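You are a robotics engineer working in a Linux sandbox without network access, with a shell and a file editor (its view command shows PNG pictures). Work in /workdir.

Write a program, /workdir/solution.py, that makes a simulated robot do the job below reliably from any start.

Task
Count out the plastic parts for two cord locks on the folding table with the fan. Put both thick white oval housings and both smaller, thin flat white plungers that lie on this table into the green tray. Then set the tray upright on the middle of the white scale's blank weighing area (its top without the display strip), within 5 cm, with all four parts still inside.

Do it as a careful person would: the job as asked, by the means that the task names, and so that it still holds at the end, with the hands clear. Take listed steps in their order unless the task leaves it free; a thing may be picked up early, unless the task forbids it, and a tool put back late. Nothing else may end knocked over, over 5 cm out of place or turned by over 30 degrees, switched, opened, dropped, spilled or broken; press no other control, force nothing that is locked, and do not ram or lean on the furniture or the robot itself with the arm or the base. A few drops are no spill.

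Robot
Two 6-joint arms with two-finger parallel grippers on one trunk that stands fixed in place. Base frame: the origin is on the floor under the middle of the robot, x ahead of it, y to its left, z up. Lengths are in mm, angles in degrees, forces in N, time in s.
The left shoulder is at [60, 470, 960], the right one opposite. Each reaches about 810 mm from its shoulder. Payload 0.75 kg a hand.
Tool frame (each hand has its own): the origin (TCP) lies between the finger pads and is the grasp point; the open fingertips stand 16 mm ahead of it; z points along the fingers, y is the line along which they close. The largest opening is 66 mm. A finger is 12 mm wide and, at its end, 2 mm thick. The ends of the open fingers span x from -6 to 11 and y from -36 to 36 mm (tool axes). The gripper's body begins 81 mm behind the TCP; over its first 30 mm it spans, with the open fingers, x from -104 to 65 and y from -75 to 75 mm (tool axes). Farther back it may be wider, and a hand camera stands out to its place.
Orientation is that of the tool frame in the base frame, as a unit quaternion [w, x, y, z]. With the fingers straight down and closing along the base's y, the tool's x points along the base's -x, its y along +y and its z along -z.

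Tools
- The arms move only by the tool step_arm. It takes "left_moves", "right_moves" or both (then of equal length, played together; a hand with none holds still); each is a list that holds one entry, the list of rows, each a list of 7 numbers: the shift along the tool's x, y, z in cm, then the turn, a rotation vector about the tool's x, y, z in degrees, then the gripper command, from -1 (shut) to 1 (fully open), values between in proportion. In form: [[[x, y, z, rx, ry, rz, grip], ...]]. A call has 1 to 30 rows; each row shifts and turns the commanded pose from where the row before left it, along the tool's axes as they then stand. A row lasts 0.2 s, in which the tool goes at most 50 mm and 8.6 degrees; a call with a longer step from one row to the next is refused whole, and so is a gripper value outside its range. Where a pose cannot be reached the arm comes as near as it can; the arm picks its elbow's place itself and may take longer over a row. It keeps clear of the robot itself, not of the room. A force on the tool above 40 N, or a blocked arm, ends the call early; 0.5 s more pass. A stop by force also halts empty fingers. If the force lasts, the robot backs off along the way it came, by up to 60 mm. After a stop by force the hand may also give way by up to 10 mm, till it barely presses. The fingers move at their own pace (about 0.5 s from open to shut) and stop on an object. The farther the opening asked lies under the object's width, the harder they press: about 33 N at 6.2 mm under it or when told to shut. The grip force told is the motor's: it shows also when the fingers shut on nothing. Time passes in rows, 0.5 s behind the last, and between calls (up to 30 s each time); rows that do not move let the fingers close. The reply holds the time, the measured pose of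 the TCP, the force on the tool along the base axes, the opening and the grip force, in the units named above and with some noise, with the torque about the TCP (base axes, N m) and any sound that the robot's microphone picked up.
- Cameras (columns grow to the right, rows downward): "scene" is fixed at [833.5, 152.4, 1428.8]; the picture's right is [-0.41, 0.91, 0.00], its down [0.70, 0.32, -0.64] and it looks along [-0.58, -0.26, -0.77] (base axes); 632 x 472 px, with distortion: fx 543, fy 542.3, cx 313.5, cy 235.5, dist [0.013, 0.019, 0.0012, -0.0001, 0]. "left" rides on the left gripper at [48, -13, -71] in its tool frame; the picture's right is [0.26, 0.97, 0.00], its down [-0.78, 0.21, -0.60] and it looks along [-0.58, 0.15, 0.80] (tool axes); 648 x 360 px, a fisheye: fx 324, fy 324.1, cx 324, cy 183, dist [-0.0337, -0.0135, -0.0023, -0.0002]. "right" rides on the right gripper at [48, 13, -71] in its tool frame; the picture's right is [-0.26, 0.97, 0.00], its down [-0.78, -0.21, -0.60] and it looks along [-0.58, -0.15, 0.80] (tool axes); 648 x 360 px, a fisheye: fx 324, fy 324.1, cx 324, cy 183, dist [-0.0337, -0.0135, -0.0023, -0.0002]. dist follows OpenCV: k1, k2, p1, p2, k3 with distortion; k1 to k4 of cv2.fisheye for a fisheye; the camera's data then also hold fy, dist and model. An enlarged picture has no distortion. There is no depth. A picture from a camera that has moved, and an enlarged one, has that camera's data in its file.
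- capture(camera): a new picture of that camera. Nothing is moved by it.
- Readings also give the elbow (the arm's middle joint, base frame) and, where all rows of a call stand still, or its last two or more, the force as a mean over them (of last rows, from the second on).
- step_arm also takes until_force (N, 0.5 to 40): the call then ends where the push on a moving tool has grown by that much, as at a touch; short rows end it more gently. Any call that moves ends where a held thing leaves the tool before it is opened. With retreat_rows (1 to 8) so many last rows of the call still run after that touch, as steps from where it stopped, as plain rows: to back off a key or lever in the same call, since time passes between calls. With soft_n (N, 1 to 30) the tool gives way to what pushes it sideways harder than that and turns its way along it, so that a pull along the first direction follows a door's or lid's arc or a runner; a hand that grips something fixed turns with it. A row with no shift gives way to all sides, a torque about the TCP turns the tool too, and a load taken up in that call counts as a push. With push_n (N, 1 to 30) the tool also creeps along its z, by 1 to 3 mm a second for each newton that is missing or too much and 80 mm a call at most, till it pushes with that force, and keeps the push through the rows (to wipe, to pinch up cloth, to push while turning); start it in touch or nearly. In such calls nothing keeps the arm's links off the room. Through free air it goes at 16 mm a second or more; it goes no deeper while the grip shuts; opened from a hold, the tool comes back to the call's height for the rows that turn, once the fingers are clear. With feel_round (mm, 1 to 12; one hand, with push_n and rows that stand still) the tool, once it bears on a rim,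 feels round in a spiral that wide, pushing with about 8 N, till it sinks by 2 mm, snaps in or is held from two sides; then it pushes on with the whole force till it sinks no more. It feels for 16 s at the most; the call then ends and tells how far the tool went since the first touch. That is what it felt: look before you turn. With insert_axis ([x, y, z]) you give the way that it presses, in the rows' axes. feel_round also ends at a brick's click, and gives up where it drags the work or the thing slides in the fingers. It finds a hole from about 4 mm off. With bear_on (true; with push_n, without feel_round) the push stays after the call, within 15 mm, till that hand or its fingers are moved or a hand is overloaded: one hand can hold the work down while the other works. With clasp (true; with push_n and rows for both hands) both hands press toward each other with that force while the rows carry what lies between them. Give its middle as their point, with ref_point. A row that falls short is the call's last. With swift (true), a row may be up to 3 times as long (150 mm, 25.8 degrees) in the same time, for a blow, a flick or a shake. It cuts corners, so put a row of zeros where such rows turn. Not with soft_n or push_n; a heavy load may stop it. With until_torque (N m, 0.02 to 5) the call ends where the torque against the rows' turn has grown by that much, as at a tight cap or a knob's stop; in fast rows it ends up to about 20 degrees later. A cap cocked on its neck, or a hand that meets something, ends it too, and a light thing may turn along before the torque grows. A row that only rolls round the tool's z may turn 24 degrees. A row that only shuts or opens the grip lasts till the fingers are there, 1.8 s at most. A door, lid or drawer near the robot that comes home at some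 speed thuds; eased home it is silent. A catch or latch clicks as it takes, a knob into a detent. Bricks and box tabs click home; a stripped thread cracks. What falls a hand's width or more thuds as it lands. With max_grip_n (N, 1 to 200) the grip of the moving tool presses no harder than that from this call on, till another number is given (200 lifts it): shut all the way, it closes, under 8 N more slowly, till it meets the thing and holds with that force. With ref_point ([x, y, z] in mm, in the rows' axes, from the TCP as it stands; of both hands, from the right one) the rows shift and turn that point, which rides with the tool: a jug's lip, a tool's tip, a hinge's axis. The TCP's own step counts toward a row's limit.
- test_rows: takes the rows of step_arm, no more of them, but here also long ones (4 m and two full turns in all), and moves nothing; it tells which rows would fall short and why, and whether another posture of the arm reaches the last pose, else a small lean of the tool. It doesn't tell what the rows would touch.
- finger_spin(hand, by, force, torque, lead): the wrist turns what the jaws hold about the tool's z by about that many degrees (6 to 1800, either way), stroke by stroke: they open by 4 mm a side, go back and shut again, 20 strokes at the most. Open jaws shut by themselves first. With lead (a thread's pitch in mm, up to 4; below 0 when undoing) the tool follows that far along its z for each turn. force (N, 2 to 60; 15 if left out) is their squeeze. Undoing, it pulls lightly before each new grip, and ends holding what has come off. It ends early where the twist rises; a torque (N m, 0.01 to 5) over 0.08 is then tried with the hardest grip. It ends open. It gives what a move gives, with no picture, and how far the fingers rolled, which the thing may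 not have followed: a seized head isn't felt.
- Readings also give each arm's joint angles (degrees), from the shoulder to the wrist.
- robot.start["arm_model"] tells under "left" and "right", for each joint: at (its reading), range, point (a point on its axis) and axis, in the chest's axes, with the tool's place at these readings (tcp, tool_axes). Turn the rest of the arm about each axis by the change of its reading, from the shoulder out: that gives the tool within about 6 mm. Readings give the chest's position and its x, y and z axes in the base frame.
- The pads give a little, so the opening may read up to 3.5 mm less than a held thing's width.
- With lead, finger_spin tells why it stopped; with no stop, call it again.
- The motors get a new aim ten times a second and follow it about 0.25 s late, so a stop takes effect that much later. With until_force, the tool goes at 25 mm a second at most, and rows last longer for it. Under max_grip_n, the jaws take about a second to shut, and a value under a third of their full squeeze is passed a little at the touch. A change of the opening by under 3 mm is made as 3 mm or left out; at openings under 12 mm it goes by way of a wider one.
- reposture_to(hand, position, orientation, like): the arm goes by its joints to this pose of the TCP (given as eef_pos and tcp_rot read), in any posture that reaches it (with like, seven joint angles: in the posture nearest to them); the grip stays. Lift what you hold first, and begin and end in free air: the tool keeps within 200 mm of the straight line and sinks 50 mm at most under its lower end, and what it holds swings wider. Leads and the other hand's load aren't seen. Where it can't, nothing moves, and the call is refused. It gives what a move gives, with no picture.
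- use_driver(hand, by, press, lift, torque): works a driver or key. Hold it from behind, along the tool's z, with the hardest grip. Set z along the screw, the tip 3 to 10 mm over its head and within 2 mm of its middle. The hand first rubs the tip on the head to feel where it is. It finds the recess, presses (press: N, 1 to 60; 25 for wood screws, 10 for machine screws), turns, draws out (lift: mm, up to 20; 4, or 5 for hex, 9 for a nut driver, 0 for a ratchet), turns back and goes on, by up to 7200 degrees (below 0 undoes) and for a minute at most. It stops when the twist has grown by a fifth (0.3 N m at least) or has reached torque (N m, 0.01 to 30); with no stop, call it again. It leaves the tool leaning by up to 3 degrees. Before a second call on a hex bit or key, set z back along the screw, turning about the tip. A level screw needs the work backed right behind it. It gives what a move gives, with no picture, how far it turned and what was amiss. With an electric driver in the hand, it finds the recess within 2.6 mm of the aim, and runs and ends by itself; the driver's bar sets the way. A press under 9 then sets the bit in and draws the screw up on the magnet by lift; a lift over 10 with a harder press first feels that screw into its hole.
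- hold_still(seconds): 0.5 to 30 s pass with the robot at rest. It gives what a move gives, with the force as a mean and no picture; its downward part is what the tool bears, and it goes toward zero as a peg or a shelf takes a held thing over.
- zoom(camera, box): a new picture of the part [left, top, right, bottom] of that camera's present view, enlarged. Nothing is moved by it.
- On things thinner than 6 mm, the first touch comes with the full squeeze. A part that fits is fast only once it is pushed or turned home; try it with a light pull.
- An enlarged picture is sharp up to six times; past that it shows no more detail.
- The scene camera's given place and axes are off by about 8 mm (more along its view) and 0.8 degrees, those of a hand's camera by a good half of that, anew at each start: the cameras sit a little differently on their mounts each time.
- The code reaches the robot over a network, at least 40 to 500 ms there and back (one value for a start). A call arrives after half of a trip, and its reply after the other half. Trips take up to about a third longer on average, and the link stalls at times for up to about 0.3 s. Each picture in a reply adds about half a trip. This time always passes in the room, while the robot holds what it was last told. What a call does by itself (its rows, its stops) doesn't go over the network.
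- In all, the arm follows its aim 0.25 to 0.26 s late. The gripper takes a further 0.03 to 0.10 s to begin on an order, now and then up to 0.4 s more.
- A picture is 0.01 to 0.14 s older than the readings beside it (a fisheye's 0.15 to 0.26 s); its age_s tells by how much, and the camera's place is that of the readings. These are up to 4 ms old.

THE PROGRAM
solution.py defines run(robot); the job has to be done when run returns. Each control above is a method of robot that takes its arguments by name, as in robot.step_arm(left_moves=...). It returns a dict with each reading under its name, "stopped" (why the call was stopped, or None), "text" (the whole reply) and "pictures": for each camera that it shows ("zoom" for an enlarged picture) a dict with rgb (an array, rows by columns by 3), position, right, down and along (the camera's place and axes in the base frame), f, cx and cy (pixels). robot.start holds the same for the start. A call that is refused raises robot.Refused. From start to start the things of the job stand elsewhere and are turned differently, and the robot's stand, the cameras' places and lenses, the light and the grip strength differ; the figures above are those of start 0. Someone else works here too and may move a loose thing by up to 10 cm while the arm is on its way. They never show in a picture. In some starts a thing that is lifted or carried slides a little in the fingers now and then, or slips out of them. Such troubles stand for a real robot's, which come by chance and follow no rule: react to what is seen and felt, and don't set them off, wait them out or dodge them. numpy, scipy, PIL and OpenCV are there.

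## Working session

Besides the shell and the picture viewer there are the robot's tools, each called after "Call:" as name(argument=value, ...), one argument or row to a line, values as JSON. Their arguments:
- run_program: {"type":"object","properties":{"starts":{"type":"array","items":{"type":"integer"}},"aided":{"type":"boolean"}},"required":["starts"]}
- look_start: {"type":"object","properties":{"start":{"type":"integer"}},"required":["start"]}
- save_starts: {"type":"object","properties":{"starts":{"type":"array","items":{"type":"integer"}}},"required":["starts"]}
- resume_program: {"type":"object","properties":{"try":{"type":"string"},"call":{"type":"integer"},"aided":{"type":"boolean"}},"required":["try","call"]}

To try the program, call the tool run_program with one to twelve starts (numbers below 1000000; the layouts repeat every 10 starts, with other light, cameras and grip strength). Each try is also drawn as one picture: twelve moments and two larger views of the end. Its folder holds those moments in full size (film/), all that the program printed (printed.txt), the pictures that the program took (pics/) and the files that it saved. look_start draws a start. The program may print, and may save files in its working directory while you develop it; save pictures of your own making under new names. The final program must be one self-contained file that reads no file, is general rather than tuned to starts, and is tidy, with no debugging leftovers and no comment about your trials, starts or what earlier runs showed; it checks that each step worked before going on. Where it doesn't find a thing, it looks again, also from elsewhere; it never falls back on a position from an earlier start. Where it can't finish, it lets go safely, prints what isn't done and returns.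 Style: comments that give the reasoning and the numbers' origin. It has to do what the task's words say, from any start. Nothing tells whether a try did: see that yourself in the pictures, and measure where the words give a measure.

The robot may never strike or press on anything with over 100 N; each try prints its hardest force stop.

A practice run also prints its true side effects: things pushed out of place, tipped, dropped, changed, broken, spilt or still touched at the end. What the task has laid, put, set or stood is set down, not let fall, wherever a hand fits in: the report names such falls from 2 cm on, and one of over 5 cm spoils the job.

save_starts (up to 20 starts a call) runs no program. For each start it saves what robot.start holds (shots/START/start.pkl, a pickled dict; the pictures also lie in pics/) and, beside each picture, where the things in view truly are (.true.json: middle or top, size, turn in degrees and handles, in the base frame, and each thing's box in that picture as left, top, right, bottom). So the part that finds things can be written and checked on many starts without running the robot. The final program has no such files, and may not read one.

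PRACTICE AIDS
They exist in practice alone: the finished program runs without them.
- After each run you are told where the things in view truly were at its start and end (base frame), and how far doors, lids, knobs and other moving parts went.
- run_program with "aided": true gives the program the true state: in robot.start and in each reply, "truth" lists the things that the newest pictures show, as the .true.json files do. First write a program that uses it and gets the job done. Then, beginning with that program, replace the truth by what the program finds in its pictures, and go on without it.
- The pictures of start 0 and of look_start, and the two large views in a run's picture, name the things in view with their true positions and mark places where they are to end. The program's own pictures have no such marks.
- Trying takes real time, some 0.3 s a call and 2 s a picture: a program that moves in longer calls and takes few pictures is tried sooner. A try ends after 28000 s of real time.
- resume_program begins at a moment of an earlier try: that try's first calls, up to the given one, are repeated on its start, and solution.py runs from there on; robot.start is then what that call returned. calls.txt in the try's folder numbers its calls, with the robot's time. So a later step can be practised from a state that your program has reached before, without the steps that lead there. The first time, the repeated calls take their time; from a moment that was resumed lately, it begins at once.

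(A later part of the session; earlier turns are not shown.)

Call:
run_program(
  starts=[100,101,102,103,104,105,106,107,108,109],
  aided=true,
)

```text
start 100: the program ran to its end; ended at 413 s after 264 calls; force stops 0; side effects: none; picture: runs/012_start100/film.png
truly, at the start (base frame, mm): cord lock housing middle [292.0, 39.0, 704.0], turned 64.0 degrees; pass tray top [441.0, -23.0, 704.0], turned -3.0 degrees; cord lock plunger middle [380.0, -124.0, 702.0], turned 107.0 degrees; cord lock housing middle [434.0, -146.0, 704.0], turned -153.0 degrees; cord lock plunger middle [336.0, 1.0, 702.0], turned -138.0 degrees; green parts tray middle [441.0, -23.0, 717.0], turned -3.0 degrees; kitchen scale pan top [488.0, 190.0, 718.0], turned -90.0 degrees; kitchen scale tare button middle [384.0, 135.0, 719.0], slid to -0.0 (shut 0.0, open 2.0); kitchen scale middle [470.0, 190.0, 709.0], turned -90.0 degrees; desk fan vanes middle [696.0, -206.0, 965.0], turned to -0.0 degrees (shut 0.0, open 180.0); desk fan middle [689.0, -165.0, 899.0], turned 10.0 degrees; beaker of tea middle [400.0, -450.0, 753.0], turned -90.0 degrees; folding table middle [549.0, -201.0, 350.0], turned -84.0 degrees; desk fan speed dial middle [701.0, -234.0, 747.0], turned to 0.0 degrees (shut 0.0, open 120.0); spray bottle trigger middle [406.0, -564.0, 925.0], turned to -0.0 degrees (shut 0.0, open 20.0)
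truly, at the end (base frame, mm): cord lock housing middle [475.0, 205.0, 726.0], turned 83.0 degrees; pass tray top [495.0, 185.0, 722.0], turned -4.0 degrees; cord lock plunger middle [542.0, 190.0, 724.0], turned 96.0 degrees; cord lock housing middle [498.0, 191.0, 726.0], turned -128.0 degrees; cord lock plunger middle [483.0, 161.0, 724.0], turned -173.0 degrees; green parts tray middle [495.0, 185.0, 735.0], turned -4.0 degrees; kitchen scale pan top [488.0, 190.0, 718.0], turned -90.0 degrees; beaker of tea middle [400.0, -450.0, 753.0], turned -90.0 degrees; kitchen scale tare button middle [384.0, 135.0, 719.0], slid to -0.0 (shut 0.0, open 2.0); kitchen scale middle [470.0, 190.0, 709.0], turned -90.0 degrees; desk fan vanes middle [696.0, -206.0, 965.0], turned to 0.0 degrees (shut 0.0, open 180.0); folding table middle [549.0, -201.0, 350.0], turned -84.0 degrees
truly, parts that move: kitchen scale tare button slides from 0 (shut) to 2 (open) mm: -0 at the start, -0 to -0 on the way, -0 at the end; desk fan vanes turns from 0 (shut) to 180 (open) degrees: -0 at the start, -0 to -0 on the way, 0 at the end; desk fan speed dial turns from 0 (shut) to 120 (open) degrees: 0 at the start, 0 to 0 on the way, 0 at the end; spray bottle trigger turns from 0 (shut) to 20 (open) degrees: -0 at the start, -0 to -0 on the way, -0 at the end
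Done: the tray stands on the scale with the four parts in it.
calls 264 pics 76 sim 413 real 686 cpu 71

start 101: the program ran to its end; ended at 431 s after 319 calls; force stops 0; side effects: cord lock plunger was let fall 3 cm into its place; picture: runs/012_start101/film.png
truly, at the start (base frame, mm): cord lock housing middle [269.0, 103.0, 704.0], turned -44.0 degrees; pass tray top [401.0, -37.0, 704.0], turned -2.0 degrees; cord lock plunger middle [354.0, -261.0, 702.0], turned 69.0 degrees; cord lock housing middle [366.0, -358.0, 704.0], turned 97.0 degrees; cord lock plunger middle [329.0, -210.0, 702.0], turned 76.0 degrees; green parts tray middle [401.0, -37.0, 717.0], turned -2.0 degrees; kitchen scale pan top [488.0, 140.0, 718.0], turned -90.0 degrees; kitchen scale tare button middle [384.0, 85.0, 719.0], slid to -0.0 (shut 0.0, open 2.0); kitchen scale middle [470.0, 140.0, 709.0], turned -90.0 degrees; beaker of tea middle [400.0, -500.0, 753.0], turned -90.0 degrees; desk fan vanes middle [696.0, -256.0, 965.0], turned to -0.0 degrees (shut 0.0, open 180.0); spray bottle trigger middle [406.0, -614.0, 925.0], turned to -0.0 degrees (shut 0.0, open 20.0); desk fan middle [689.0, -215.0, 899.0], turned 10.0 degrees; folding table middle [550.0, -251.0, 350.0], turned -84.0 degrees; desk fan speed dial middle [701.0, -284.0, 747.0], turned to 0.0 degrees (shut 0.0, open 120.0); spray bottle middle [410.0, -650.0, 835.0], turned -84.0 degrees
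truly, at the end (base frame, mm): cord lock housing middle [546.0, 149.0, 726.0], turned -54.0 degrees; pass tray top [509.0, 159.0, 722.0], turned 0.0 degrees; cord lock plunger middle [529.0, 180.0, 724.0], turned 133.0 degrees; cord lock housing middle [488.0, 136.0, 726.0], turned 87.0 degrees; cord lock plunger middle [490.0, 183.0, 724.0], turned -179.0 degrees; green parts tray middle [509.0, 159.0, 735.0], turned 0.0 degrees; kitchen scale pan top [488.0, 140.0, 718.0], turned -90.0 degrees; beaker of tea middle [400.0, -500.0, 753.0], turned -90.0 degrees; kitchen scale tare button middle [384.0, 85.0, 719.0], slid to -0.0 (shut 0.0, open 2.0); kitchen scale middle [470.0, 140.0, 709.0], turned -90.0 degrees; desk fan vanes middle [696.0, -256.0, 965.0], turned to 0.0 degrees (shut 0.0, open 180.0); folding table middle [550.0, -251.0, 350.0], turned -84.0 degrees
truly, parts that move: kitchen scale tare button slides from 0 (shut) to 2 (open) mm: -0 at the start, -0 to -0 on the way, -0 at the end; desk fan vanes turns from 0 (shut) to 180 (open) degrees: -0 at the start, -0 to -0 on the way, 0 at the end; spray bottle trigger turns from 0 (shut) to 20 (open) degrees: -0 at the start, -0 to -0 on the way, -0 at the end; desk fan speed dial turns from 0 (shut) to 120 (open) degrees: 0 at the start, 0 to 0 on the way, 0 at the end
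Setback: stopped in row 4 (right hand): the held thing left the tool; the commanded pose is now the measured one
Done: the tray stands on the scale with the four parts in it.
calls 319 pics 123 sim 431 real 717 cpu 91

start 102: the program ran to its end; ended at 454 s after 310 calls; force stops 0; side effects: none; picture: runs/012_start102/film.png
truly, at the start (base frame, mm): cord lock housing middle [276.0, -88.0, 704.0], turned -84.0 degrees; pass tray top [463.0, -114.0, 704.0], turned -85.0 degrees; cord lock plunger middle [378.0, -62.0, 702.0], turned 173.0 degrees; cord lock housing middle [344.0, -206.0, 704.0], turned -66.0 degrees; cord lock plunger middle [357.0, -161.0, 702.0], turned 165.0 degrees; green parts tray middle [463.0, -114.0, 717.0], turned -85.0 degrees; kitchen scale pan top [488.0, 140.0, 718.0], turned -90.0 degrees; kitchen scale tare button middle [384.0, 85.0, 719.0], slid to -0.0 (shut 0.0, open 2.0); kitchen scale middle [470.0, 140.0, 709.0], turned -90.0 degrees; beaker of tea middle [400.0, -500.0, 753.0], turned -90.0 degrees; folding table middle [549.0, -251.0, 350.0], turned -84.0 degrees; desk fan vanes middle [696.0, -256.0, 965.0], turned to -0.0 degrees (shut 0.0, open 180.0); desk fan middle [689.0, -215.0, 899.0], turned 10.0 degrees; spray bottle trigger middle [406.0, -614.0, 925.0], turned to -0.0 degrees (shut 0.0, open 20.0); desk fan speed dial middle [701.0, -284.0, 747.0], turned to 0.0 degrees (shut 0.0, open 120.0); spray bottle middle [410.0, -650.0, 835.0], turned -84.0 degrees
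truly, at the end (base frame, mm): cord lock housing middle [536.0, 148.0, 726.0], turned -80.0 degrees; pass tray top [503.0, 124.0, 722.0], turned -82.0 degrees; cord lock plunger middle [479.0, 140.0, 724.0], turned -168.0 degrees; cord lock housing middle [501.0, 105.0, 726.0], turned -142.0 degrees; cord lock plunger middle [497.0, 143.0, 724.0], turned 104.0 degrees; green parts tray middle [503.0, 124.0, 735.0], turned -82.0 degrees; kitchen scale pan top [488.0, 140.0, 718.0], turned -90.0 degrees; beaker of tea middle [400.0, -500.0, 753.0], turned -90.0 degrees; kitchen scale tare button middle [384.0, 85.0, 719.0], slid to -0.0 (shut 0.0, open 2.0); kitchen scale middle [470.0, 140.0, 709.0], turned -90.0 degrees; desk fan vanes middle [696.0, -256.0, 965.0], turned to 0.0 degrees (shut 0.0, open 180.0); folding table middle [549.0, -251.0, 350.0], turned -84.0 degrees
truly, parts that move: kitchen scale tare button slides from 0 (shut) to 2 (open) mm: -0 at the start, -0 to -0 on the way, -0 at the end; desk fan vanes turns from 0 (shut) to 180 (open) degrees: -0 at the start, -0 to -0 on the way, 0 at the end; spray bottle trigger turns from 0 (shut) to 20 (open) degrees: -0 at the start, -0 to -0 on the way, -0 at the end; desk fan speed dial turns from 0 (shut) to 120 (open) degrees: 0 at the start, 0 to 0 on the way, 0 at the end
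Done: the tray stands on the scale with the four parts in it.
calls 310 pics 89 sim 454 real 760 cpu 78

start 103: the program ran to its end; ended at 414 s after 290 calls; force stops 0; side effects: none; picture: runs/012_start103/film.png
truly, at the start (base frame, mm): cord lock housing middle [325.0, 29.0, 704.0], turned -1.0 degrees; pass tray top [442.0, 2.0, 704.0], turned 179.0 degrees; cord lock plunger middle [387.0, -212.0, 702.0], turned 133.0 degrees; cord lock housing middle [383.0, -131.0, 704.0], turned 106.0 degrees; cord lock plunger middle [325.0, 13.0, 702.0], turned -179.0 degrees; green parts tray middle [442.0, 2.0, 717.0], turned 179.0 degrees; kitchen scale pan top [488.0, 190.0, 718.0], turned -90.0 degrees; kitchen scale tare button middle [384.0, 135.0, 719.0], slid to -0.0 (shut 0.0, open 2.0); desk fan vanes middle [696.0, -206.0, 965.0], turned to -0.0 degrees (shut 0.0, open 180.0); kitchen scale middle [470.0, 190.0, 709.0], turned -90.0 degrees; beaker of tea middle [400.0, -450.0, 753.0], turned -90.0 degrees; desk fan middle [689.0, -165.0, 899.0], turned 10.0 degrees; spray bottle trigger middle [406.0, -564.0, 925.0], turned to -0.0 degrees (shut 0.0, open 20.0); desk fan speed dial middle [701.0, -234.0, 747.0], turned to 0.0 degrees (shut 0.0, open 120.0); folding table middle [550.0, -201.0, 350.0], turned -84.0 degrees; spray bottle middle [410.0, -600.0, 835.0], turned -84.0 degrees
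truly, at the end (base frame, mm): cord lock housing middle [458.0, 204.0, 726.0], turned -20.0 degrees; pass tray top [498.0, 179.0, 722.0], turned -179.0 degrees; cord lock plunger middle [514.0, 171.0, 724.0], turned 173.0 degrees; cord lock housing middle [485.0, 171.0, 726.0], turned 83.0 degrees; cord lock plunger middle [505.0, 201.0, 724.0], turned 176.0 degrees; green parts tray middle [498.0, 179.0, 735.0], turned -179.0 degrees; kitchen scale pan top [488.0, 190.0, 718.0], turned -90.0 degrees; beaker of tea middle [400.0, -450.0, 753.0], turned -90.0 degrees; kitchen scale tare button middle [384.0, 135.0, 719.0], slid to -0.0 (shut 0.0, open 2.0); kitchen scale middle [470.0, 190.0, 709.0], turned -90.0 degrees; spray bottle middle [410.0, -600.0, 835.0], turned -84.0 degrees; desk fan vanes middle [696.0, -206.0, 965.0], turned to 0.0 degrees (shut 0.0, open 180.0)
truly, parts that move: kitchen scale tare button slides from 0 (shut) to 2 (open) mm: -0 at the start, -0 to -0 on the way, -0 at the end; desk fan vanes turns from 0 (shut) to 180 (open) degrees: -0 at the start, -0 to -0 on the way, 0 at the end; spray bottle trigger turns from 0 (shut) to 20 (open) degrees: -0 at the start, -0 to -0 on the way, -0 at the end; desk fan speed dial turns from 0 (shut) to 120 (open) degrees: 0 at the start, 0 to 0 on the way, 0 at the end
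Done: the tray stands on the scale with the four parts in it.
calls 290 pics 82 sim 414 real 709 cpu 86

start 104: the program ran to its end; ended at 546 s after 330 calls; force stops 0; side effects: none; picture: runs/012_start104/film.png
truly, at the start (base frame, mm): cord lock housing middle [266.0, 125.0, 704.0], turned 155.0 degrees; pass tray top [407.0, -51.0, 704.0], turned 84.0 degrees; cord lock plunger middle [383.0, -186.0, 702.0], turned 166.0 degrees; cord lock housing middle [312.0, -162.0, 704.0], turned -1.0 degrees; cord lock plunger middle [308.0, -49.0, 702.0], turned -58.0 degrees; green parts tray middle [407.0, -51.0, 717.0], turned 84.0 degrees; kitchen scale pan top [438.0, 140.0, 718.0], turned -90.0 degrees; kitchen scale middle [420.0, 140.0, 709.0], turned -90.0 degrees; kitchen scale tare button middle [334.0, 85.0, 719.0], slid to -0.0 (shut 0.0, open 2.0); desk fan middle [639.0, -215.0, 899.0], turned 10.0 degrees; desk fan vanes middle [646.0, -256.0, 965.0], turned to -0.0 degrees (shut 0.0, open 180.0); folding table middle [500.0, -251.0, 350.0], turned -84.0 degrees; desk fan speed dial middle [651.0, -284.0, 747.0], turned to 0.0 degrees (shut 0.0, open 120.0); beaker of tea middle [350.0, -500.0, 753.0], turned -90.0 degrees
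truly, at the end (base frame, mm): cord lock housing middle [446.0, 176.0, 726.0], turned 93.0 degrees; pass tray top [453.0, 139.0, 722.0], turned 84.0 degrees; cord lock plunger middle [461.0, 138.0, 724.0], turned 116.0 degrees; cord lock housing middle [439.0, 99.0, 726.0], turned 79.0 degrees; cord lock plunger middle [455.0, 194.0, 724.0], turned -10.0 degrees; green parts tray middle [453.0, 139.0, 735.0], turned 84.0 degrees; kitchen scale pan top [438.0, 140.0, 718.0], turned -90.0 degrees; beaker of tea middle [350.0, -500.0, 753.0], turned -90.0 degrees; kitchen scale tare button middle [334.0, 85.0, 719.0], slid to -0.0 (shut 0.0, open 2.0); kitchen scale middle [420.0, 140.0, 709.0], turned -90.0 degrees; spray bottle trigger middle [356.0, -614.0, 925.0], turned to -0.0 degrees (shut 0.0, open 20.0); desk fan vanes middle [646.0, -256.0, 965.0], turned to 0.0 degrees (shut 0.0, open 180.0); spray bottle middle [360.0, -650.0, 835.0], turned -84.0 degrees; folding table middle [500.0, -251.0, 350.0], turned -84.0 degrees; desk fan middle [639.0, -215.0, 899.0], turned 10.0 degrees; desk fan speed dial middle [651.0, -284.0, 747.0], turned to 0.0 degrees (shut 0.0, open 120.0)
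truly, parts that move: kitchen scale tare button slides from 0 (shut) to 2 (open) mm: -0 at the start, -0 to -0 on the way, -0 at the end; desk fan vanes turns from 0 (shut) to 180 (open) degrees: -0 at the start, -0 to -0 on the way, 0 at the end; desk fan speed dial turns from 0 (shut) to 120 (open) degrees: 0 at the start, 0 to 0 on the way, 0 at the end; spray bottle trigger turns from 0 (shut) to 20 (open) degrees: -0 at the start, -0 to -0 on the way, -0 at the end
Done: the tray stands on the scale with the four parts in it.
calls 330 pics 134 sim 545 real 874 cpu 107

start 105: the program ran to its end; ended at 530 s after 405 calls; force stops 1, the hardest at 40 N; side effects: none; picture: runs/012_start105/film.png
truly, at the start (base frame, mm): cord lock housing middle [301.0, 93.0, 704.0], turned 81.0 degrees; pass tray top [464.0, -31.0, 704.0], turned 86.0 degrees; cord lock plunger middle [358.0, -184.0, 702.0], turned -86.0 degrees; cord lock housing middle [453.0, -153.0, 704.0], turned -128.0 degrees; cord lock plunger middle [387.0, -53.0, 702.0], turned 59.0 degrees; green parts tray middle [464.0, -31.0, 717.0], turned 86.0 degrees; kitchen scale pan top [488.0, 190.0, 718.0], turned -90.0 degrees; desk fan vanes middle [696.0, -206.0, 965.0], turned to -0.0 degrees (shut 0.0, open 180.0); beaker of tea middle [400.0, -450.0, 753.0], turned -90.0 degrees; desk fan middle [689.0, -165.0, 899.0], turned 10.0 degrees; kitchen scale tare button middle [384.0, 135.0, 719.0], slid to -0.0 (shut 0.0, open 2.0); desk fan speed dial middle [701.0, -234.0, 747.0], turned to 0.0 degrees (shut 0.0, open 120.0); folding table middle [549.0, -201.0, 350.0], turned -84.0 degrees; kitchen scale middle [470.0, 190.0, 709.0], turned -90.0 degrees; spray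 bottle middle [410.0, -600.0, 835.0], turned -84.0 degrees; dish cloth middle [671.0, -491.0, 701.0], its own corners [[505.0, -344.0, 701.0], [524.0, -646.0, 702.0], [827.0, -633.0, 701.0], [809.0, -331.0, 703.0]], 100% lying open
truly, at the end (base frame, mm): cord lock housing middle [523.0, 210.0, 726.0], turned 31.0 degrees; pass tray top [502.0, 199.0, 722.0], turned 79.0 degrees; cord lock plunger middle [517.0, 189.0, 724.0], turned -64.0 degrees; cord lock housing middle [504.0, 178.0, 726.0], turned -175.0 degrees; cord lock plunger middle [535.0, 220.0, 728.0], turned 117.0 degrees; green parts tray middle [502.0, 199.0, 735.0], turned 79.0 degrees; kitchen scale pan top [488.0, 190.0, 718.0], turned -90.0 degrees; beaker of tea middle [400.0, -450.0, 753.0], turned -90.0 degrees; kitchen scale tare button middle [384.0, 135.0, 719.0], slid to -0.0 (shut 0.0, open 2.0); kitchen scale middle [470.0, 190.0, 709.0], turned -90.0 degrees; desk fan vanes middle [696.0, -206.0, 965.0], turned to 0.0 degrees (shut 0.0, open 180.0)
truly, parts that move: desk fan vanes turns from 0 (shut) to 180 (open) degrees: -0 at the start, -0 to -0 on the way, 0 at the end; kitchen scale tare button slides from 0 (shut) to 2 (open) mm: -0 at the start, -0 to -0 on the way, -0 at the end; desk fan speed dial turns from 0 (shut) to 120 (open) degrees: 0 at the start, 0 to 0 on the way, 0 at the end; spray bottle trigger turns from 0 (shut) to 20 (open) degrees: -0 at the start, -0 to -0 on the way, -0 at the end
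Setback: stopped in row 8 (right hand): the held thing left the tool; the commanded pose is now the measured one
Setback: stopped in row 3 (right hand): the force on the tool passed its limit at 40 N (the readings are from after the stop); the commanded pose is now the measured one
Done: the tray stands on the scale with the four parts in it.
calls 405 pics 156 sim 530 real 911 cpu 112

start 106: the program ran to its end; ended at 466 s after 368 calls; force stops 0; side effects: plunger was dropped, not set down; plunger was dropped, not set down; cord lock plunger was let fall 5 cm into its place; cord lock plunger was let fall 7 cm into its place; picture: runs/012_start106/film.png
truly, at the start (base frame, mm): cord lock housing middle [391.0, 27.0, 704.0], turned 169.0 degrees; pass tray top [500.0, -29.0, 704.0], turned -105.0 degrees; cord lock plunger middle [434.0, -169.0, 702.0], turned -17.0 degrees; cord lock housing middle [392.0, -279.0, 704.0], turned 36.0 degrees; cord lock plunger middle [383.0, -59.0, 702.0], turned 16.0 degrees; green parts tray middle [500.0, -29.0, 717.0], turned -105.0 degrees; kitchen scale pan top [538.0, 190.0, 718.0], turned -90.0 degrees; kitchen scale tare button middle [434.0, 135.0, 719.0], slid to -0.0 (shut 0.0, open 2.0); kitchen scale middle [520.0, 190.0, 709.0], turned -90.0 degrees; beaker of tea middle [450.0, -450.0, 753.0], turned -90.0 degrees; spray bottle trigger middle [456.0, -564.0, 925.0], turned to -0.0 degrees (shut 0.0, open 20.0); desk fan vanes middle [746.0, -206.0, 965.0], turned to -0.0 degrees (shut 0.0, open 180.0); spray bottle middle [460.0, -600.0, 835.0], turned -84.0 degrees; desk fan middle [739.0, -165.0, 899.0], turned 10.0 degrees; folding table middle [600.0, -201.0, 350.0],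 turned -84.0 degrees; desk fan speed dial middle [751.0, -234.0, 747.0], turned to 0.0 degrees (shut 0.0, open 120.0)
truly, at the end (base frame, mm): cord lock housing middle [575.0, 211.0, 726.0], turned 75.0 degrees; pass tray top [547.0, 186.0, 722.0], turned -113.0 degrees; cord lock plunger middle [519.0, 192.0, 724.0], turned -56.0 degrees; cord lock housing middle [506.0, 165.0, 726.0], turned 127.0 degrees; cord lock plunger middle [532.0, 245.0, 724.0], turned -89.0 degrees; green parts tray middle [547.0, 186.0, 735.0], turned -113.0 degrees; kitchen scale pan top [538.0, 190.0, 718.0], turned -90.0 degrees; beaker of tea middle [450.0, -450.0, 753.0], turned -90.0 degrees; kitchen scale tare button middle [434.0, 135.0, 719.0], slid to -0.0 (shut 0.0, open 2.0); kitchen scale middle [520.0, 190.0, 709.0], turned -90.0 degrees; spray bottle middle [460.0, -600.0, 835.0], turned -84.0 degrees
truly, parts that move: kitchen scale tare button slides from 0 (shut) to 2 (open) mm: -0 at the start, -0 to -0 on the way, -0 at the end; spray bottle trigger turns from 0 (shut) to 20 (open) degrees: -0 at the start, -0 to -0 on the way, -0 at the end; desk fan vanes turns from 0 (shut) to 180 (open) degrees: -0 at the start, -0 to -0 on the way, 0 at the end; desk fan speed dial turns from 0 (shut) to 120 (open) degrees: 0 at the start, 0 to 0 on the way, 0 at the end
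Setback: the part no longer lies as it did
Done: the tray stands on the scale with the four parts in it.
calls 368 pics 101 sim 466 real 790 cpu 88

start 107: the program ran to its end; ended at 447 s after 311 calls; force stops 0; side effects: none; picture: runs/012_start107/film.png
truly, at the start (base frame, mm): cord lock housing middle [279.0, -48.0, 704.0], turned 19.0 degrees; pass tray top [376.0, -74.0, 704.0], turned 95.0 degrees; cord lock plunger middle [326.0, -209.0, 702.0], turned 127.0 degrees; cord lock housing middle [432.0, -238.0, 704.0], turned -79.0 degrees; cord lock plunger middle [329.0, 30.0, 702.0], turned -83.0 degrees; green parts tray middle [376.0, -74.0, 717.0], turned 95.0 degrees; kitchen scale pan top [438.0, 190.0, 718.0], turned -90.0 degrees; beaker of tea middle [350.0, -450.0, 753.0], turned -90.0 degrees; spray bottle trigger middle [356.0, -564.0, 925.0], turned to -0.0 degrees (shut 0.0, open 20.0); kitchen scale tare button middle [334.0, 135.0, 719.0], slid to -0.0 (shut 0.0, open 2.0); desk fan vanes middle [646.0, -206.0, 965.0], turned to -0.0 degrees (shut 0.0, open 180.0); desk fan middle [639.0, -165.0, 899.0], turned 10.0 degrees; kitchen scale middle [420.0, 190.0, 709.0], turned -90.0 degrees; spray bottle middle [360.0, -600.0, 835.0], turned -84.0 degrees; folding table middle [500.0, -201.0, 350.0], turned -84.0 degrees; desk fan speed dial middle [651.0, -234.0, 747.0], turned to 0.0 degrees (shut 0.0, open 120.0)
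truly, at the end (base frame, mm): cord lock housing middle [420.0, 165.0, 726.0], turned 48.0 degrees; pass tray top [425.0, 182.0, 722.0], turned 94.0 degrees; cord lock plunger middle [410.0, 135.0, 724.0], turned 140.0 degrees; cord lock housing middle [404.0, 202.0, 726.0], turned -149.0 degrees; cord lock plunger middle [434.0, 204.0, 724.0], turned -37.0 degrees; green parts tray middle [425.0, 182.0, 735.0], turned 94.0 degrees; kitchen scale pan top [438.0, 190.0, 718.0], turned -90.0 degrees; beaker of tea middle [350.0, -450.0, 753.0], turned -90.0 degrees; kitchen scale tare button middle [334.0, 135.0, 719.0], slid to -0.0 (shut 0.0, open 2.0); kitchen scale middle [420.0, 190.0, 709.0], turned -90.0 degrees; spray bottle middle [360.0, -600.0, 835.0], turned -84.0 degrees; desk fan vanes middle [646.0, -206.0, 965.0], turned to 0.0 degrees (shut 0.0, open 180.0); folding table middle [500.0, -201.0, 350.0], turned -84.0 degrees; desk fan middle [639.0, -165.0, 899.0], turned 10.0 degrees; desk fan speed dial middle [651.0, -234.0, 747.0], turned to 0.0 degrees (shut 0.0, open 120.0)
truly, parts that move: spray bottle trigger turns from 0 (shut) to 20 (open) degrees: -0 at the start, -0 to -0 on the way, -0 at the end; kitchen scale tare button slides from 0 (shut) to 2 (open) mm: -0 at the start, -0 to -0 on the way, -0 at the end; desk fan vanes turns from 0 (shut) to 180 (open) degrees: -0 at the start, -0 to -0 on the way, 0 at the end; desk fan speed dial turns from 0 (shut) to 120 (open) degrees: 0 at the start, 0 to 0 on the way, 0 at the end
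Done: the tray stands on the scale with the four parts in it.
calls 311 pics 100 sim 447 real 789 cpu 94

start 108: the program ran to its end; ended at 360 s after 274 calls; force stops 0; side effects: none; picture: runs/012_start108/film.png
truly, at the start (base frame, mm): cord lock housing middle [437.0, 114.0, 704.0], turned -158.0 degrees; pass tray top [478.0, -2.0, 704.0], turned -90.0 degrees; cord lock plunger middle [404.0, -185.0, 702.0], turned 65.0 degrees; cord lock housing middle [476.0, -195.0, 704.0], turned 137.0 degrees; cord lock plunger middle [368.0, -30.0, 702.0], turned -102.0 degrees; green parts tray middle [478.0, -2.0, 717.0], turned -90.0 degrees; kitchen scale pan top [538.0, 240.0, 718.0], turned -90.0 degrees; kitchen scale tare button middle [434.0, 185.0, 719.0], slid to -0.0 (shut 0.0, open 2.0); kitchen scale middle [520.0, 240.0, 709.0], turned -90.0 degrees; beaker of tea middle [450.0, -400.0, 753.0], turned -90.0 degrees; spray bottle trigger middle [456.0, -514.0, 925.0], turned to -0.0 degrees (shut 0.0, open 20.0); desk fan vanes middle [746.0, -156.0, 965.0], turned to -0.0 degrees (shut 0.0, open 180.0); spray bottle middle [460.0, -550.0, 835.0], turned -84.0 degrees; desk fan middle [739.0, -115.0, 899.0], turned 10.0 degrees; desk fan speed dial middle [751.0, -184.0, 747.0], turned to 0.0 degrees (shut 0.0, open 120.0); folding table middle [600.0, -151.0, 350.0], turned -84.0 degrees
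truly, at the end (base frame, mm): cord lock housing middle [558.0, 245.0, 726.0], turned -166.0 degrees; pass tray top [540.0, 229.0, 722.0], turned -91.0 degrees; cord lock plunger middle [533.0, 269.0, 724.0], turned 140.0 degrees; cord lock housing middle [535.0, 207.0, 726.0], turned -134.0 degrees; cord lock plunger middle [526.0, 245.0, 724.0], turned -41.0 degrees; green parts tray middle [540.0, 229.0, 735.0], turned -91.0 degrees; kitchen scale pan top [538.0, 240.0, 718.0], turned -90.0 degrees; beaker of tea middle [450.0, -400.0, 753.0], turned -90.0 degrees; kitchen scale tare button middle [434.0, 185.0, 719.0], slid to -0.0 (shut 0.0, open 2.0); kitchen scale middle [520.0, 240.0, 709.0], turned -90.0 degrees
truly, parts that move: kitchen scale tare button slides from 0 (shut) to 2 (open) mm: -0 at the start, -0 to -0 on the way, -0 at the end; spray bottle trigger turns from 0 (shut) to 20 (open) degrees: -0 at the start, -0 to -0 on the way, -0 at the end; desk fan vanes turns from 0 (shut) to 180 (open) degrees: -0 at the start, -0 to -0 on the way, 0 at the end; desk fan speed dial turns from 0 (shut) to 120 (open) degrees: 0 at the start, 0 to 0 on the way, 0 at the end
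Done: the tray stands on the scale with the four parts in it.
calls 274 pics 84 sim 360 real 662 cpu 89

start 109: the program ran to its end; ended at 584 s after 337 calls; force stops 0; side effects: none; picture: runs/012_start109/film.png
truly, at the start (base frame, mm): cord lock housing middle [292.0, 128.0, 704.0], turned 44.0 degrees; pass tray top [432.0, 34.0, 704.0], turned 69.0 degrees; cord lock plunger middle [387.0, -109.0, 702.0], turned 104.0 degrees; cord lock housing middle [509.0, -177.0, 704.0], turned -32.0 degrees; cord lock plunger middle [393.0, 161.0, 702.0], turned -42.0 degrees; green parts tray middle [432.0, 34.0, 717.0], turned 69.0 degrees; kitchen scale pan top [488.0, 290.0, 718.0], turned -90.0 degrees; kitchen scale tare button middle [384.0, 235.0, 719.0], slid to -0.0 (shut 0.0, open 2.0); kitchen scale middle [470.0, 290.0, 709.0], turned -90.0 degrees; beaker of tea middle [400.0, -350.0, 753.0], turned -90.0 degrees; desk fan vanes middle [696.0, -106.0, 965.0], turned to -0.0 degrees (shut 0.0, open 180.0); desk fan middle [689.0, -65.0, 899.0], turned 10.0 degrees; spray bottle trigger middle [406.0, -464.0, 925.0], turned to -0.0 degrees (shut 0.0, open 20.0); folding table middle [550.0, -101.0, 350.0], turned -84.0 degrees; desk fan speed dial middle [701.0, -134.0, 747.0], turned to 0.0 degrees (shut 0.0, open 120.0)
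truly, at the end (base frame, mm): cord lock housing middle [513.0, 259.0, 726.0], turned -62.0 degrees; pass tray top [497.0, 289.0, 722.0], turned 64.0 degrees; cord lock plunger middle [500.0, 246.0, 724.0], turned 121.0 degrees; cord lock housing middle [514.0, 306.0, 726.0], turned 50.0 degrees; cord lock plunger middle [482.0, 277.0, 724.0], turned -120.0 degrees; green parts tray middle [497.0, 289.0, 735.0], turned 64.0 degrees; kitchen scale pan top [488.0, 290.0, 718.0], turned -90.0 degrees; spray bottle trigger middle [406.0, -464.0, 925.0], turned to -0.0 degrees (shut 0.0, open 20.0); beaker of tea middle [400.0, -350.0, 753.0], turned -90.0 degrees; kitchen scale tare button middle [384.0, 235.0, 719.0], slid to -0.0 (shut 0.0, open 2.0); spray bottle middle [410.0, -500.0, 835.0], turned -84.0 degrees; kitchen scale middle [470.0, 290.0, 709.0], turned -90.0 degrees
truly, parts that move: kitchen scale tare button slides from 0 (shut) to 2 (open) mm: -0 at the start, -0 to -0 on the way, -0 at the end; desk fan vanes turns from 0 (shut) to 180 (open) degrees: -0 at the start, -0 to -0 on the way, 0 at the end; spray bottle trigger turns from 0 (shut) to 20 (open) degrees: -0 at the start, -0 to -0 on the way, -0 at the end; desk fan speed dial turns from 0 (shut) to 120 (open) degrees: 0 at the start, 0 to 0 on the way, 0 at the end
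Setback: stopped in row 3 (right hand): the held thing left the tool; the commanded pose is now the measured one
Setback: stopped in row 1 (right hand): the held thing left the tool; the commanded pose is now the measured one
Setback: stopped in row 1 (right hand): the held thing left the tool; the commanded pose is now the measured one
Done: the tray stands on the scale with the four parts in it.
calls 337 pics 100 sim 584 real 919 cpu 112
```

```bash
cd /workdir; ls; ls runs | tail -15; ls runs/012_start106; wc -l dev/p*.py; cat runs/012_start106/printed.txt
```

```text
dev
pics
runs
shots
solution.py
start0
011_start15
011_start16
011_start5
011_start8
011_start9
012_start100
012_start101
012_start102
012_start103
012_start104
012_start105
012_start106
012_start107
012_start108
012_start109
calls.txt
film
film.png
log.txt
pics
printed.txt
solution.py
  129 dev/p1_things.py
  244 dev/p2_vision.py
  288 dev/p3_arm.py
  203 dev/p4_plan.py
  410 dev/p5_job.py
 1274 total
Setback: the part no longer lies as it did
Done: the tray stands on the scale with the four parts in it.
calls 368 pics 101 sim 466 real 790 cpu 88
```

```bash
cd /workdir/dev; cat p1_things.py p3_arm.py
```

```text
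"""Put two cord-lock housings and two plungers into the green tray, then set the tray on the scale.

The job runs in rounds. Each round looks into the tray and does the next thing that is missing, so a
part that slipped or a thing that someone moved is met as it is seen. The scene camera only tells
roughly where things are. All aiming is done with the working hand's camera and from close by, where
the few degrees of error in the arm's readings come to a millimetre or two. Heights are felt.

Lengths are in mm and angles in degrees, in the base frame unless a comment says "tool".
"""
import itertools
from collections import Counter
from dataclasses import dataclass, replace
from functools import cached_property, lru_cache

import cv2
import numpy as np
from scipy import ndimage
from scipy.spatial.transform import Rotation

X, Y, Z = np.eye(3)


class Setback(Exception):
    """A step did not work; the next round looks afresh."""


# ------------------------------------------------------------------------------------ the things

@dataclass(frozen=True)
class Shape:
    """A rounded rectangle with a height. Its length lies along the thing's own x."""
    name: str
    length: float
    width: float
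    corner: float
    height: float
    sections: tuple = ((0, 0),)   # depths under the top, each with the outline's inset there


# The things' own measures. The table's height is only a first guess: every grasp feels for it.
TABLE_Z = 700.0
HOUSING = Shape("housing", 24, 16, 7, 8, ((0, 2.2), (1.2, 0.7), (4, 0), (6.8, 0.7)))
PLUNGER = Shape("plunger", 17.5, 12, 2, 3.5, ((0, 0), (3.2, 0)))
TRAY = Shape("tray", 140, 110, 17, 35, ((0, 0), (3, 0), (17, 5), (25, 6), (33, 7)))
SCALE = Shape("scale", 220, 170, 20, 18)      # its x points away from the display strip
BUTTON = Shape("tare button", 20, 20, 10, 22)
FAN = Shape("fan", 212, 212, 106, 10)         # the edge of its round foot
POST = Shape("beaker", 60, 60, 30, 110)       # a piece of a standing thing such as the beaker
WANTED = {HOUSING: 2, PLUNGER: 2}
HOLE_PITCH, HOLE_RADIUS = 10.0, 2.3           # the two cord holes of either part
PLUNGER_HOLES_OFF_AXIS = 2.2
TRAY_FLOOR = 3.0                              # above its underside
TRAY_FLANGE, TRAY_WALL = 6.0, 9.0             # from the rim's outer edge to the wall's top, and to its foot
BLANK_MIDDLE = (18.0, 0.0)                    # the display strip takes 36 mm of the scale's length
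TARE_BUTTON = (-86.0, -55.0)
FAN_HEAD_HEIGHT, FAN_HEAD_RADIUS = 265, 142   # a ball round guard and motor, whichever way they face

# The part of the table's plane that is searched: all that the arms reach, and the fan behind it.
FIELD_MIDDLE, FIELD_HALF = np.array([530.0, -50.0]), np.array([370.0, 550.0])


def turn(axis, angle):
    return Rotation.from_rotvec(np.asarray(axis) * angle, degrees=True).as_matrix()


def wrap(angle, period=360.0):
    return (angle + period / 2) % period - period / 2


def norm(vectors):
    return np.linalg.norm(vectors, axis=-1)


def bearing(vector):
    return np.degrees(np.arctan2(vector[1], vector[0]))


def toward(angle):
    return np.array([np.cos(np.radians(angle)), np.sin(np.radians(angle))])


def ramp(value, zero, one):
    """0 at `zero`, 1 at `one`, linear in between and level beyond."""
    return np.clip((value - zero) / (one - zero), 0, 1)


@dataclass(eq=False, frozen=True)
class Thing:
    shape: Shape
    xy: np.ndarray
    yaw: float = 0.0
    base: float = TABLE_Z
    score: float = 0.0

    @property
    def top(self):
        return self.base + self.shape.height

    @property
    def foot(self):
        return np.append(self.xy, self.base)

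    @cached_property
    def axes(self):
        return np.c_[toward(self.yaw), toward(self.yaw + 90)]

    def at(self, own_xy):
        return self.xy + np.asarray(own_xy) @ self.axes.T

    def beside(self, points):
        """Distance of points from the outline, seen from above; negative inside."""
        shape = self.shape
        q = np.abs((points[..., :2] - self.xy) @ self.axes)
        q -= [shape.length / 2 - shape.corner, shape.width / 2 - shape.corner]
        return norm(np.maximum(q, 0)) + np.minimum(q.max(-1), 0) - shape.corner

    def gap(self, points):
        """Least distance of points from the thing. If they reach into the tray, only its wall counts."""
        beside = self.beside(points)
        if self.shape is TRAY and beside[np.argmin(points[:, 2])] < -TRAY_WALL:
            beside = np.maximum(beside, -TRAY_FLANGE - 1 - beside)
        return np.maximum(beside, points[:, 2] - self.top).min()

    def outlines_from(self, eye, xy):
        """`beside` for each section as it appears from the eye, for points in the plane of the top."""
        slopes = (xy - eye[:2]) / (eye[2] - self.top)
        return np.array([self.beside(xy + depth * slopes) + inset for depth, inset in self.shape.sections])


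# -------------------------------------------------------------------------------------- the arms

UPPER_ARM, FOREARM, HAND = 305.9, 300.0, 199.7   # link lengths, from the arm model
MAX_STRETCH = 570.0   # shoulder to wrist; from 585 of the 606 mm on, friction reads as the 40 N that stop a call
OPEN = 66.0
FULL_GRIP, GENTLE_GRIP = 200.0, 10.0             # N; a hard squeeze could shoot a rounded part away
TIP_Z, TIP_X = 16.0, (0.4, 10.5)                 # tool: the edge in which a finger ends
TIP = np.array([5.5, 0.0, TIP_Z])                # tool: midway between those two edges
FINGERS_DOWN = np.diag([-1.0, 1.0, -1.0])
BENCH_X, BENCH_Z = 181.0, 833.0                  # front and top of the bench that the arms stand on

# By friction and weight, waist, shoulder and elbow stop short of their command by SAG + FRICTION
# when they last turned left or down, and by SAG - FRICTION otherwise (command less reading).
SAG, FRICTION = np.array([0.0, -0.27, -0.07]), np.array([0.12, 1.0, 0.4])


def attitude(heading, lean=0.0, roll=0.0):
    """Tool axes with the fingers down and the camera facing along `heading`.

    A lean points the fingers that way too and keeps both tips level; a roll tips them toward the tool's -y.
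    """
    return turn(Z, heading) @ FINGERS_DOWN @ turn(X, roll) @ turn(Y, -lean)


def lean_of(R):
    return -np.degrees(np.arcsin(R[2, 0]))


@lru_cache
def hand_points(opening):
    """Tool: points on the hand's surface."""
    # A finger is a wedge that widens and thickens from its tip; `h` is the way back from there.
    points = [(x, side * (opening / 2 + y), TIP_Z - h)
              for h in (0, 4, 8, 14, 20, 27, 34, 42, 52, 65, 80) for side in (-1, 1)
              for x in np.linspace(TIP_X[0] - 1 - 0.33 * h, TIP_X[1] + 1 + 0.25 * h, 3)
              for y in (0, min(2 + 0.42 * h, 28))]
    for low, high, counts in (((-25, -80, -112), (25, 80, -70), (2, 7, 2)),       # finger rail
                              ((35, -28, -90), (66, 28, -58), (2, 3, 2)),         # camera
                              ((-112, -28, -145), (-45, 28, -78), (3, 3, 2)),     # bracket opposite it
                              ((-32, -32, -235), (32, 32, -130), (3, 3, 4))):     # wrist
        points += itertools.product(*map(np.linspace, low, high, counts))
    return np.array(points)


@dataclass(eq=False)
class Pose:
    p: np.ndarray
    R: np.ndarray

    @classmethod
    def putting(cls, tool_point, place, R):
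        return cls(np.asarray(place, float) - R @ tool_point, R)

    def of(self, tool_points):
        return self.p + tool_points @ self.R.T

    def shifted(self, shift):
        return Pose(self.p + shift, self.R)

    def angle_to(self, other):
        return np.degrees(Rotation.from_matrix(self.R.T @ other.R).magnitude())


def find_mount_error(view, pose, opening):
    """Tool: how far a hand's camera sits from its stated place, and the share of edges that agree.

    The fingers are in every picture and their shape is known, so the shift is sought that lays their
    edges on the steps from dark to light.
    """
    points, normals = [], []
    for side in (-1, 1):
        near, far = (np.array([x, side * opening / 2, TIP_Z]) for x in TIP_X[::-1])
        outer = near + [0, side * 1.7, 0]
        inside = view.project(pose.of(near + [2, side * 3, -18]))
        for a, b in ((near, far), (far, far + [-6, side * 1.3, -24]), (outer, outer + [4.8, side * 10, -24])):
            line = pose.of(np.linspace(a, b, 10)[1:-1])
            first, last = view.project(line[[0, -1]])
            normal = (last - first)[::-1] * [1, -1] / norm(last - first)
            points += list(line)
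            normals += [normal * np.sign(normal @ (first - inside))] * len(line)
    points, normals = np.array(points), np.array(normals)
    shift = np.zeros(3)
    for span, step, pixels in ((24, 2, 5), (4, 0.8, 2.5), (1.2, 0.3, 1.2)):
        steps = np.arange(-span, span + step / 2, step)
        shifts = shift + np.array(list(itertools.product(steps, repeat=3)))
        uv = view.project(points - (shifts @ pose.R.T)[:, None])
        value = cv2.GaussianBlur(view.value, (0, 0), pixels / 2)
        light, dark = (cv2.remap(value, (uv + way * pixels * normals).astype(np.float32), None,
                                 cv2.INTER_LINEAR, borderMode=cv2.BORDER_REPLICATE) for way in (1, -1))
        rise = (light - dark) / value.max()
        best = np.argmax((np.sign(rise) * np.sqrt(np.abs(rise))).mean(1))
        shift = shifts[best]
    return shift, float(np.mean(rise[best] > 0.08))


class Arm:
    def __init__(self, robot, side):
        self.robot, self.side = robot, side
        self.shoulder = np.add(robot.start["chest position"], robot.start["arm_model"][side]["point"][1])
        self.reading = robot.start
        self.opening = OPEN            # as commanded
        self.sense = np.zeros(3)       # the way waist, shoulder and elbow last turned, -1 to 1
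        self.mount_error, self.mount_score = np.zeros(3), 0.0
        self.height_error = 0.0        # the fingertips' height reading less TABLE_Z when on the table
        self.mount = (robot.start["pictures"][side]["position"] - self.pose.p) @ self.pose.R

    @property
    def pose(self):
        quaternion = np.roll(self.reading[self.side + "_tcp_rot"], -1)
        return Pose(np.array(self.reading[self.side + "_eef_pos"]) - self.height_error * Z,
                    Rotation.from_quat(quaternion).as_matrix())

    @property
    def tip(self):
        return self.pose.of(TIP)

    @property
    def width(self):
        return self.reading[self.side + "_gripper_width"]

    @property
    def holding(self):
        """Shut on nothing the fingers read 0, on the tray's wall 2 mm, on a part over 10 mm."""
        return self.opening == 0 and self.width > 0.9

    # ---- geometry

    def wrist(self, pose):
        return pose.p - HAND * pose.R[:, 2]

    def stretch(self, pose):
        return norm(self.wrist(pose) - self.shoulder)

    def posture(self, pose):
        """The angles of waist, shoulder and elbow, the elbow's place, and the axis that it bends about."""
        w = self.wrist(pose) - self.shoulder
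        d = np.clip(norm(w), 50, UPPER_ARM + FOREARM - 1)
        raised = np.arctan2(w[2], norm(w[:2])) + np.arccos(
            (UPPER_ARM ** 2 + d * d - FOREARM ** 2) / (2 * UPPER_ARM * d))
        bent = np.arccos((d * d - UPPER_ARM ** 2 - FOREARM ** 2) / (2 * UPPER_ARM * FOREARM))
        ahead = np.append(w[:2] / norm(w[:2]), 0)
        elbow = self.shoulder + UPPER_ARM * (np.cos(raised) * ahead + np.sin(raised) * Z)
        return np.array([bearing(w), -np.degrees(raised), np.degrees(bent)]), elbow, np.cross(Z, ahead)

    def wrist_bend(self, pose):
        """How far the hand points down from the forearm's line."""
        _, elbow, axis = self.posture(pose)
        forearm, fingers = self.wrist(pose) - elbow, pose.R[:, 2]
        return np.degrees(np.arctan2(np.cross(forearm, fingers) @ axis, forearm @ fingers))

    def tilt_and_twist(self, pose):
        """The tool's tilt from straight down (a rotation vector), and its heading less the arm's."""
        axis = np.cross(-Z, pose.R[:, 2])
        tilt = axis / (norm(axis) + 1e-9) * np.degrees(np.arcsin(min(norm(axis), 1)))
        heading = bearing(turn(tilt, -1) @ -pose.R[:, 0])
        return tilt, wrap(heading - bearing(pose.p - self.shoulder))

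    def between(self, start, end, count):
        """Poses along a straight way, the last being `end`. The wrist never turns through its stop."""
        ends = [np.r_[pose.p, tilt, twist + bearing(pose.p - self.shoulder)]
                for pose in (start, end) for tilt, twist in [self.tilt_and_twist(pose)]]
        return [Pose(v[:3], turn(v[3:6], 1) @ attitude(v[6])) for v in np.linspace(*ends, count + 1)[1:]]

    def command_for(self, pose):
        """The command under which the soft joints come to rest at the pose."""
        _, elbow, axis = self.posture(pose)
        waist_lead, shoulder_lead, elbow_lead = SAG + FRICTION * self.sense
        for pivot, rotation in ((elbow, turn(axis, elbow_lead)), (self.shoulder, turn(axis, shoulder_lead)),
                                (self.shoulder, turn(Z, waist_lead))):
            pose = Pose(pivot + rotation @ (pose.p - pivot), rotation @ pose.R)
        return pose

    # ---- moving

    def play(self, rows, **options):
        held = self.holding
        grip = 2 * self.opening / OPEN - 1
        for i in range(0, len(rows), 30):
            moves = [[float(v) for v in (*row, grip)] for row in rows[i:i + 30]]
            self.reading = self.robot.step_arm(**{self.side + "_moves": [moves]}, **options)
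            reason = self.reading["stopped"]
            if reason:
                if "now the measured one" in reason:
                    self.sense = -SAG / FRICTION
                # Fingers that lost their load take up to a second to shut and show it.
                self.reading = self.robot.hold_still(seconds=1.5)
                raise Setback(reason)
        if held and not self.holding:
            raise Setback("the fingers are shut on nothing")

    def move(self, *goals, pace=22.0, settle=1):
        """Go straight from the measured pose through the goals, `pace` mm a row.

        Starting from the measured pose makes each move mend the error of the one before. A joint that
        turns back adds up to 26 mm and 3 degrees to a row, which leaves 22 mm and 5 degrees of its limits.
        The last, still row lets the arm rest before a picture, which is up to 0.26 s old.
        """
        pose, rows = self.pose, []
        if self.stretch(goals[-1]) > max(MAX_STRETCH, self.stretch(pose)) + 10:
            raise Setback(f"the {self.side} arm would have to stretch too far")
        command, angles = self.command_for(pose), self.posture(pose)[0]
        for goal in goals:
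            turning = 8 * pose.angle_to(self.between(pose, goal, 8)[0])
            count = int(max(norm(goal.p - pose.p) / pace, turning / 5)) + 1
            for pose in self.between(pose, goal, count):
                last, last_angles, angles = command, angles, self.posture(pose)[0]
                self.sense = np.clip(self.sense + (angles - last_angles) / 0.3, -1, 1)
                command = self.command_for(pose)
                rows.append([*(last.R.T @ (command.p - last.p) / 10),
                             *Rotation.from_matrix(last.R.T @ command.R).as_rotvec(degrees=True)])
        self.play(rows + [np.zeros(6)] * settle)
        # Friction and sag alone leave the hand up to about 15 mm off.
        if norm(self.pose.p - pose.p) > 25:
            raise Setback(f"the {self.side} hand did not get where it was sent")

    def steer(self, goal):
        """Go in legs of 35 mm, so that a load which has little room under it keeps its height."""
        for pose in self.between(self.pose, goal, int(norm(goal.p - self.pose.p) / 35) + 1):
            self.move(pose, pace=12, settle=0)

    def rise_to(self, tip_z, pace=22.0):
        """Straight up until the fingertips read this height, which has to be so before going sideways."""
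        for _ in range(5):
            if self.tip[2] > tip_z - 3:
                return
            self.move(self.pose.shifted((tip_z - self.tip[2]) * Z), pace=pace, settle=0)
        raise Setback(f"the {self.side} hand does not rise")

    def grip(self, opening, force=FULL_GRIP):
        """Four rows and the 0.5 s after them cover the fingers' slowest way and their latest start."""
        self.opening = float(np.clip(opening, 0, OPEN))
        self.play([np.zeros(6)] * 4, max_grip_n=force)

    def lower_to_touch(self, expected):
        """Lower the fingertips toward the expected place in 2 mm steps until the hand no longer follows.

        The force reading is mostly friction, but the height stops dead at a touch. Friction alone may
        hold the arm for a step, so two are asked for, or three if it stops early. They press with about
        10 N, which is then eased.
        """
        heights, steps = [self.tip[2]], 3
        while len(heights) <= steps or np.ptp(heights[-1 - steps:]) > 0.7:
            if heights[-1] < TABLE_Z - 15:
                raise Setback("nothing was felt where the table should be")
            sideways = np.clip(0.5 * (expected - self.tip)[:2], -1, 1)
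            self.move(self.pose.shifted(np.append(sideways, -2)), settle=0)
            heights.append(self.tip[2])
            steps = 2 if heights[-1] < expected[2] + 3 else 3
        self.play([[*(self.pose.R.T @ Z * (2 * steps - 1) / 10), 0, 0, 0]])

    def feel_table(self):
        """With the fingers standing on the table, mend the height readings by it."""
        self.height_error += min(self.pose.of(np.array([x, 0, TIP_Z]))[2] for x in TIP_X) - TABLE_Z

    # ---- looking

    def sight(self, distance):
        """Tool: a point on the camera's line of sight that passes just beyond the fingertips' middle."""
        eye = self.mount + self.mount_error
        line = TIP + 8 * Z - eye
        return eye + distance * line / norm(line)

    def view_of(self, picture):
        return View(picture, self.pose.R @ self.mount_error - self.height_error * Z)

    def look(self):
        picture = self.robot.capture(camera=self.side)["pictures"][self.side]
        if self.mount_score < 0.95 and self.width > 60:
            error, score = find_mount_error(View(picture, -self.height_error * Z), self.pose, self.width)
            if score > max(self.mount_score, 0.6):
                self.mount_error, self.mount_score = error, score
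        return self.view_of(picture)

    def zoom(self, box):
        return self.view_of(self.robot.zoom(camera=self.side, box=box)["pictures"]["zoom"])


class SceneCamera:
    def __init__(self, robot):
        self.robot = robot

    def look(self):
        return View(self.robot.capture(camera="scene")["pictures"]["scene"])

    def zoom(self, box):
        return View(self.robot.zoom(camera="scene", box=box)["pictures"]["zoom"])
```

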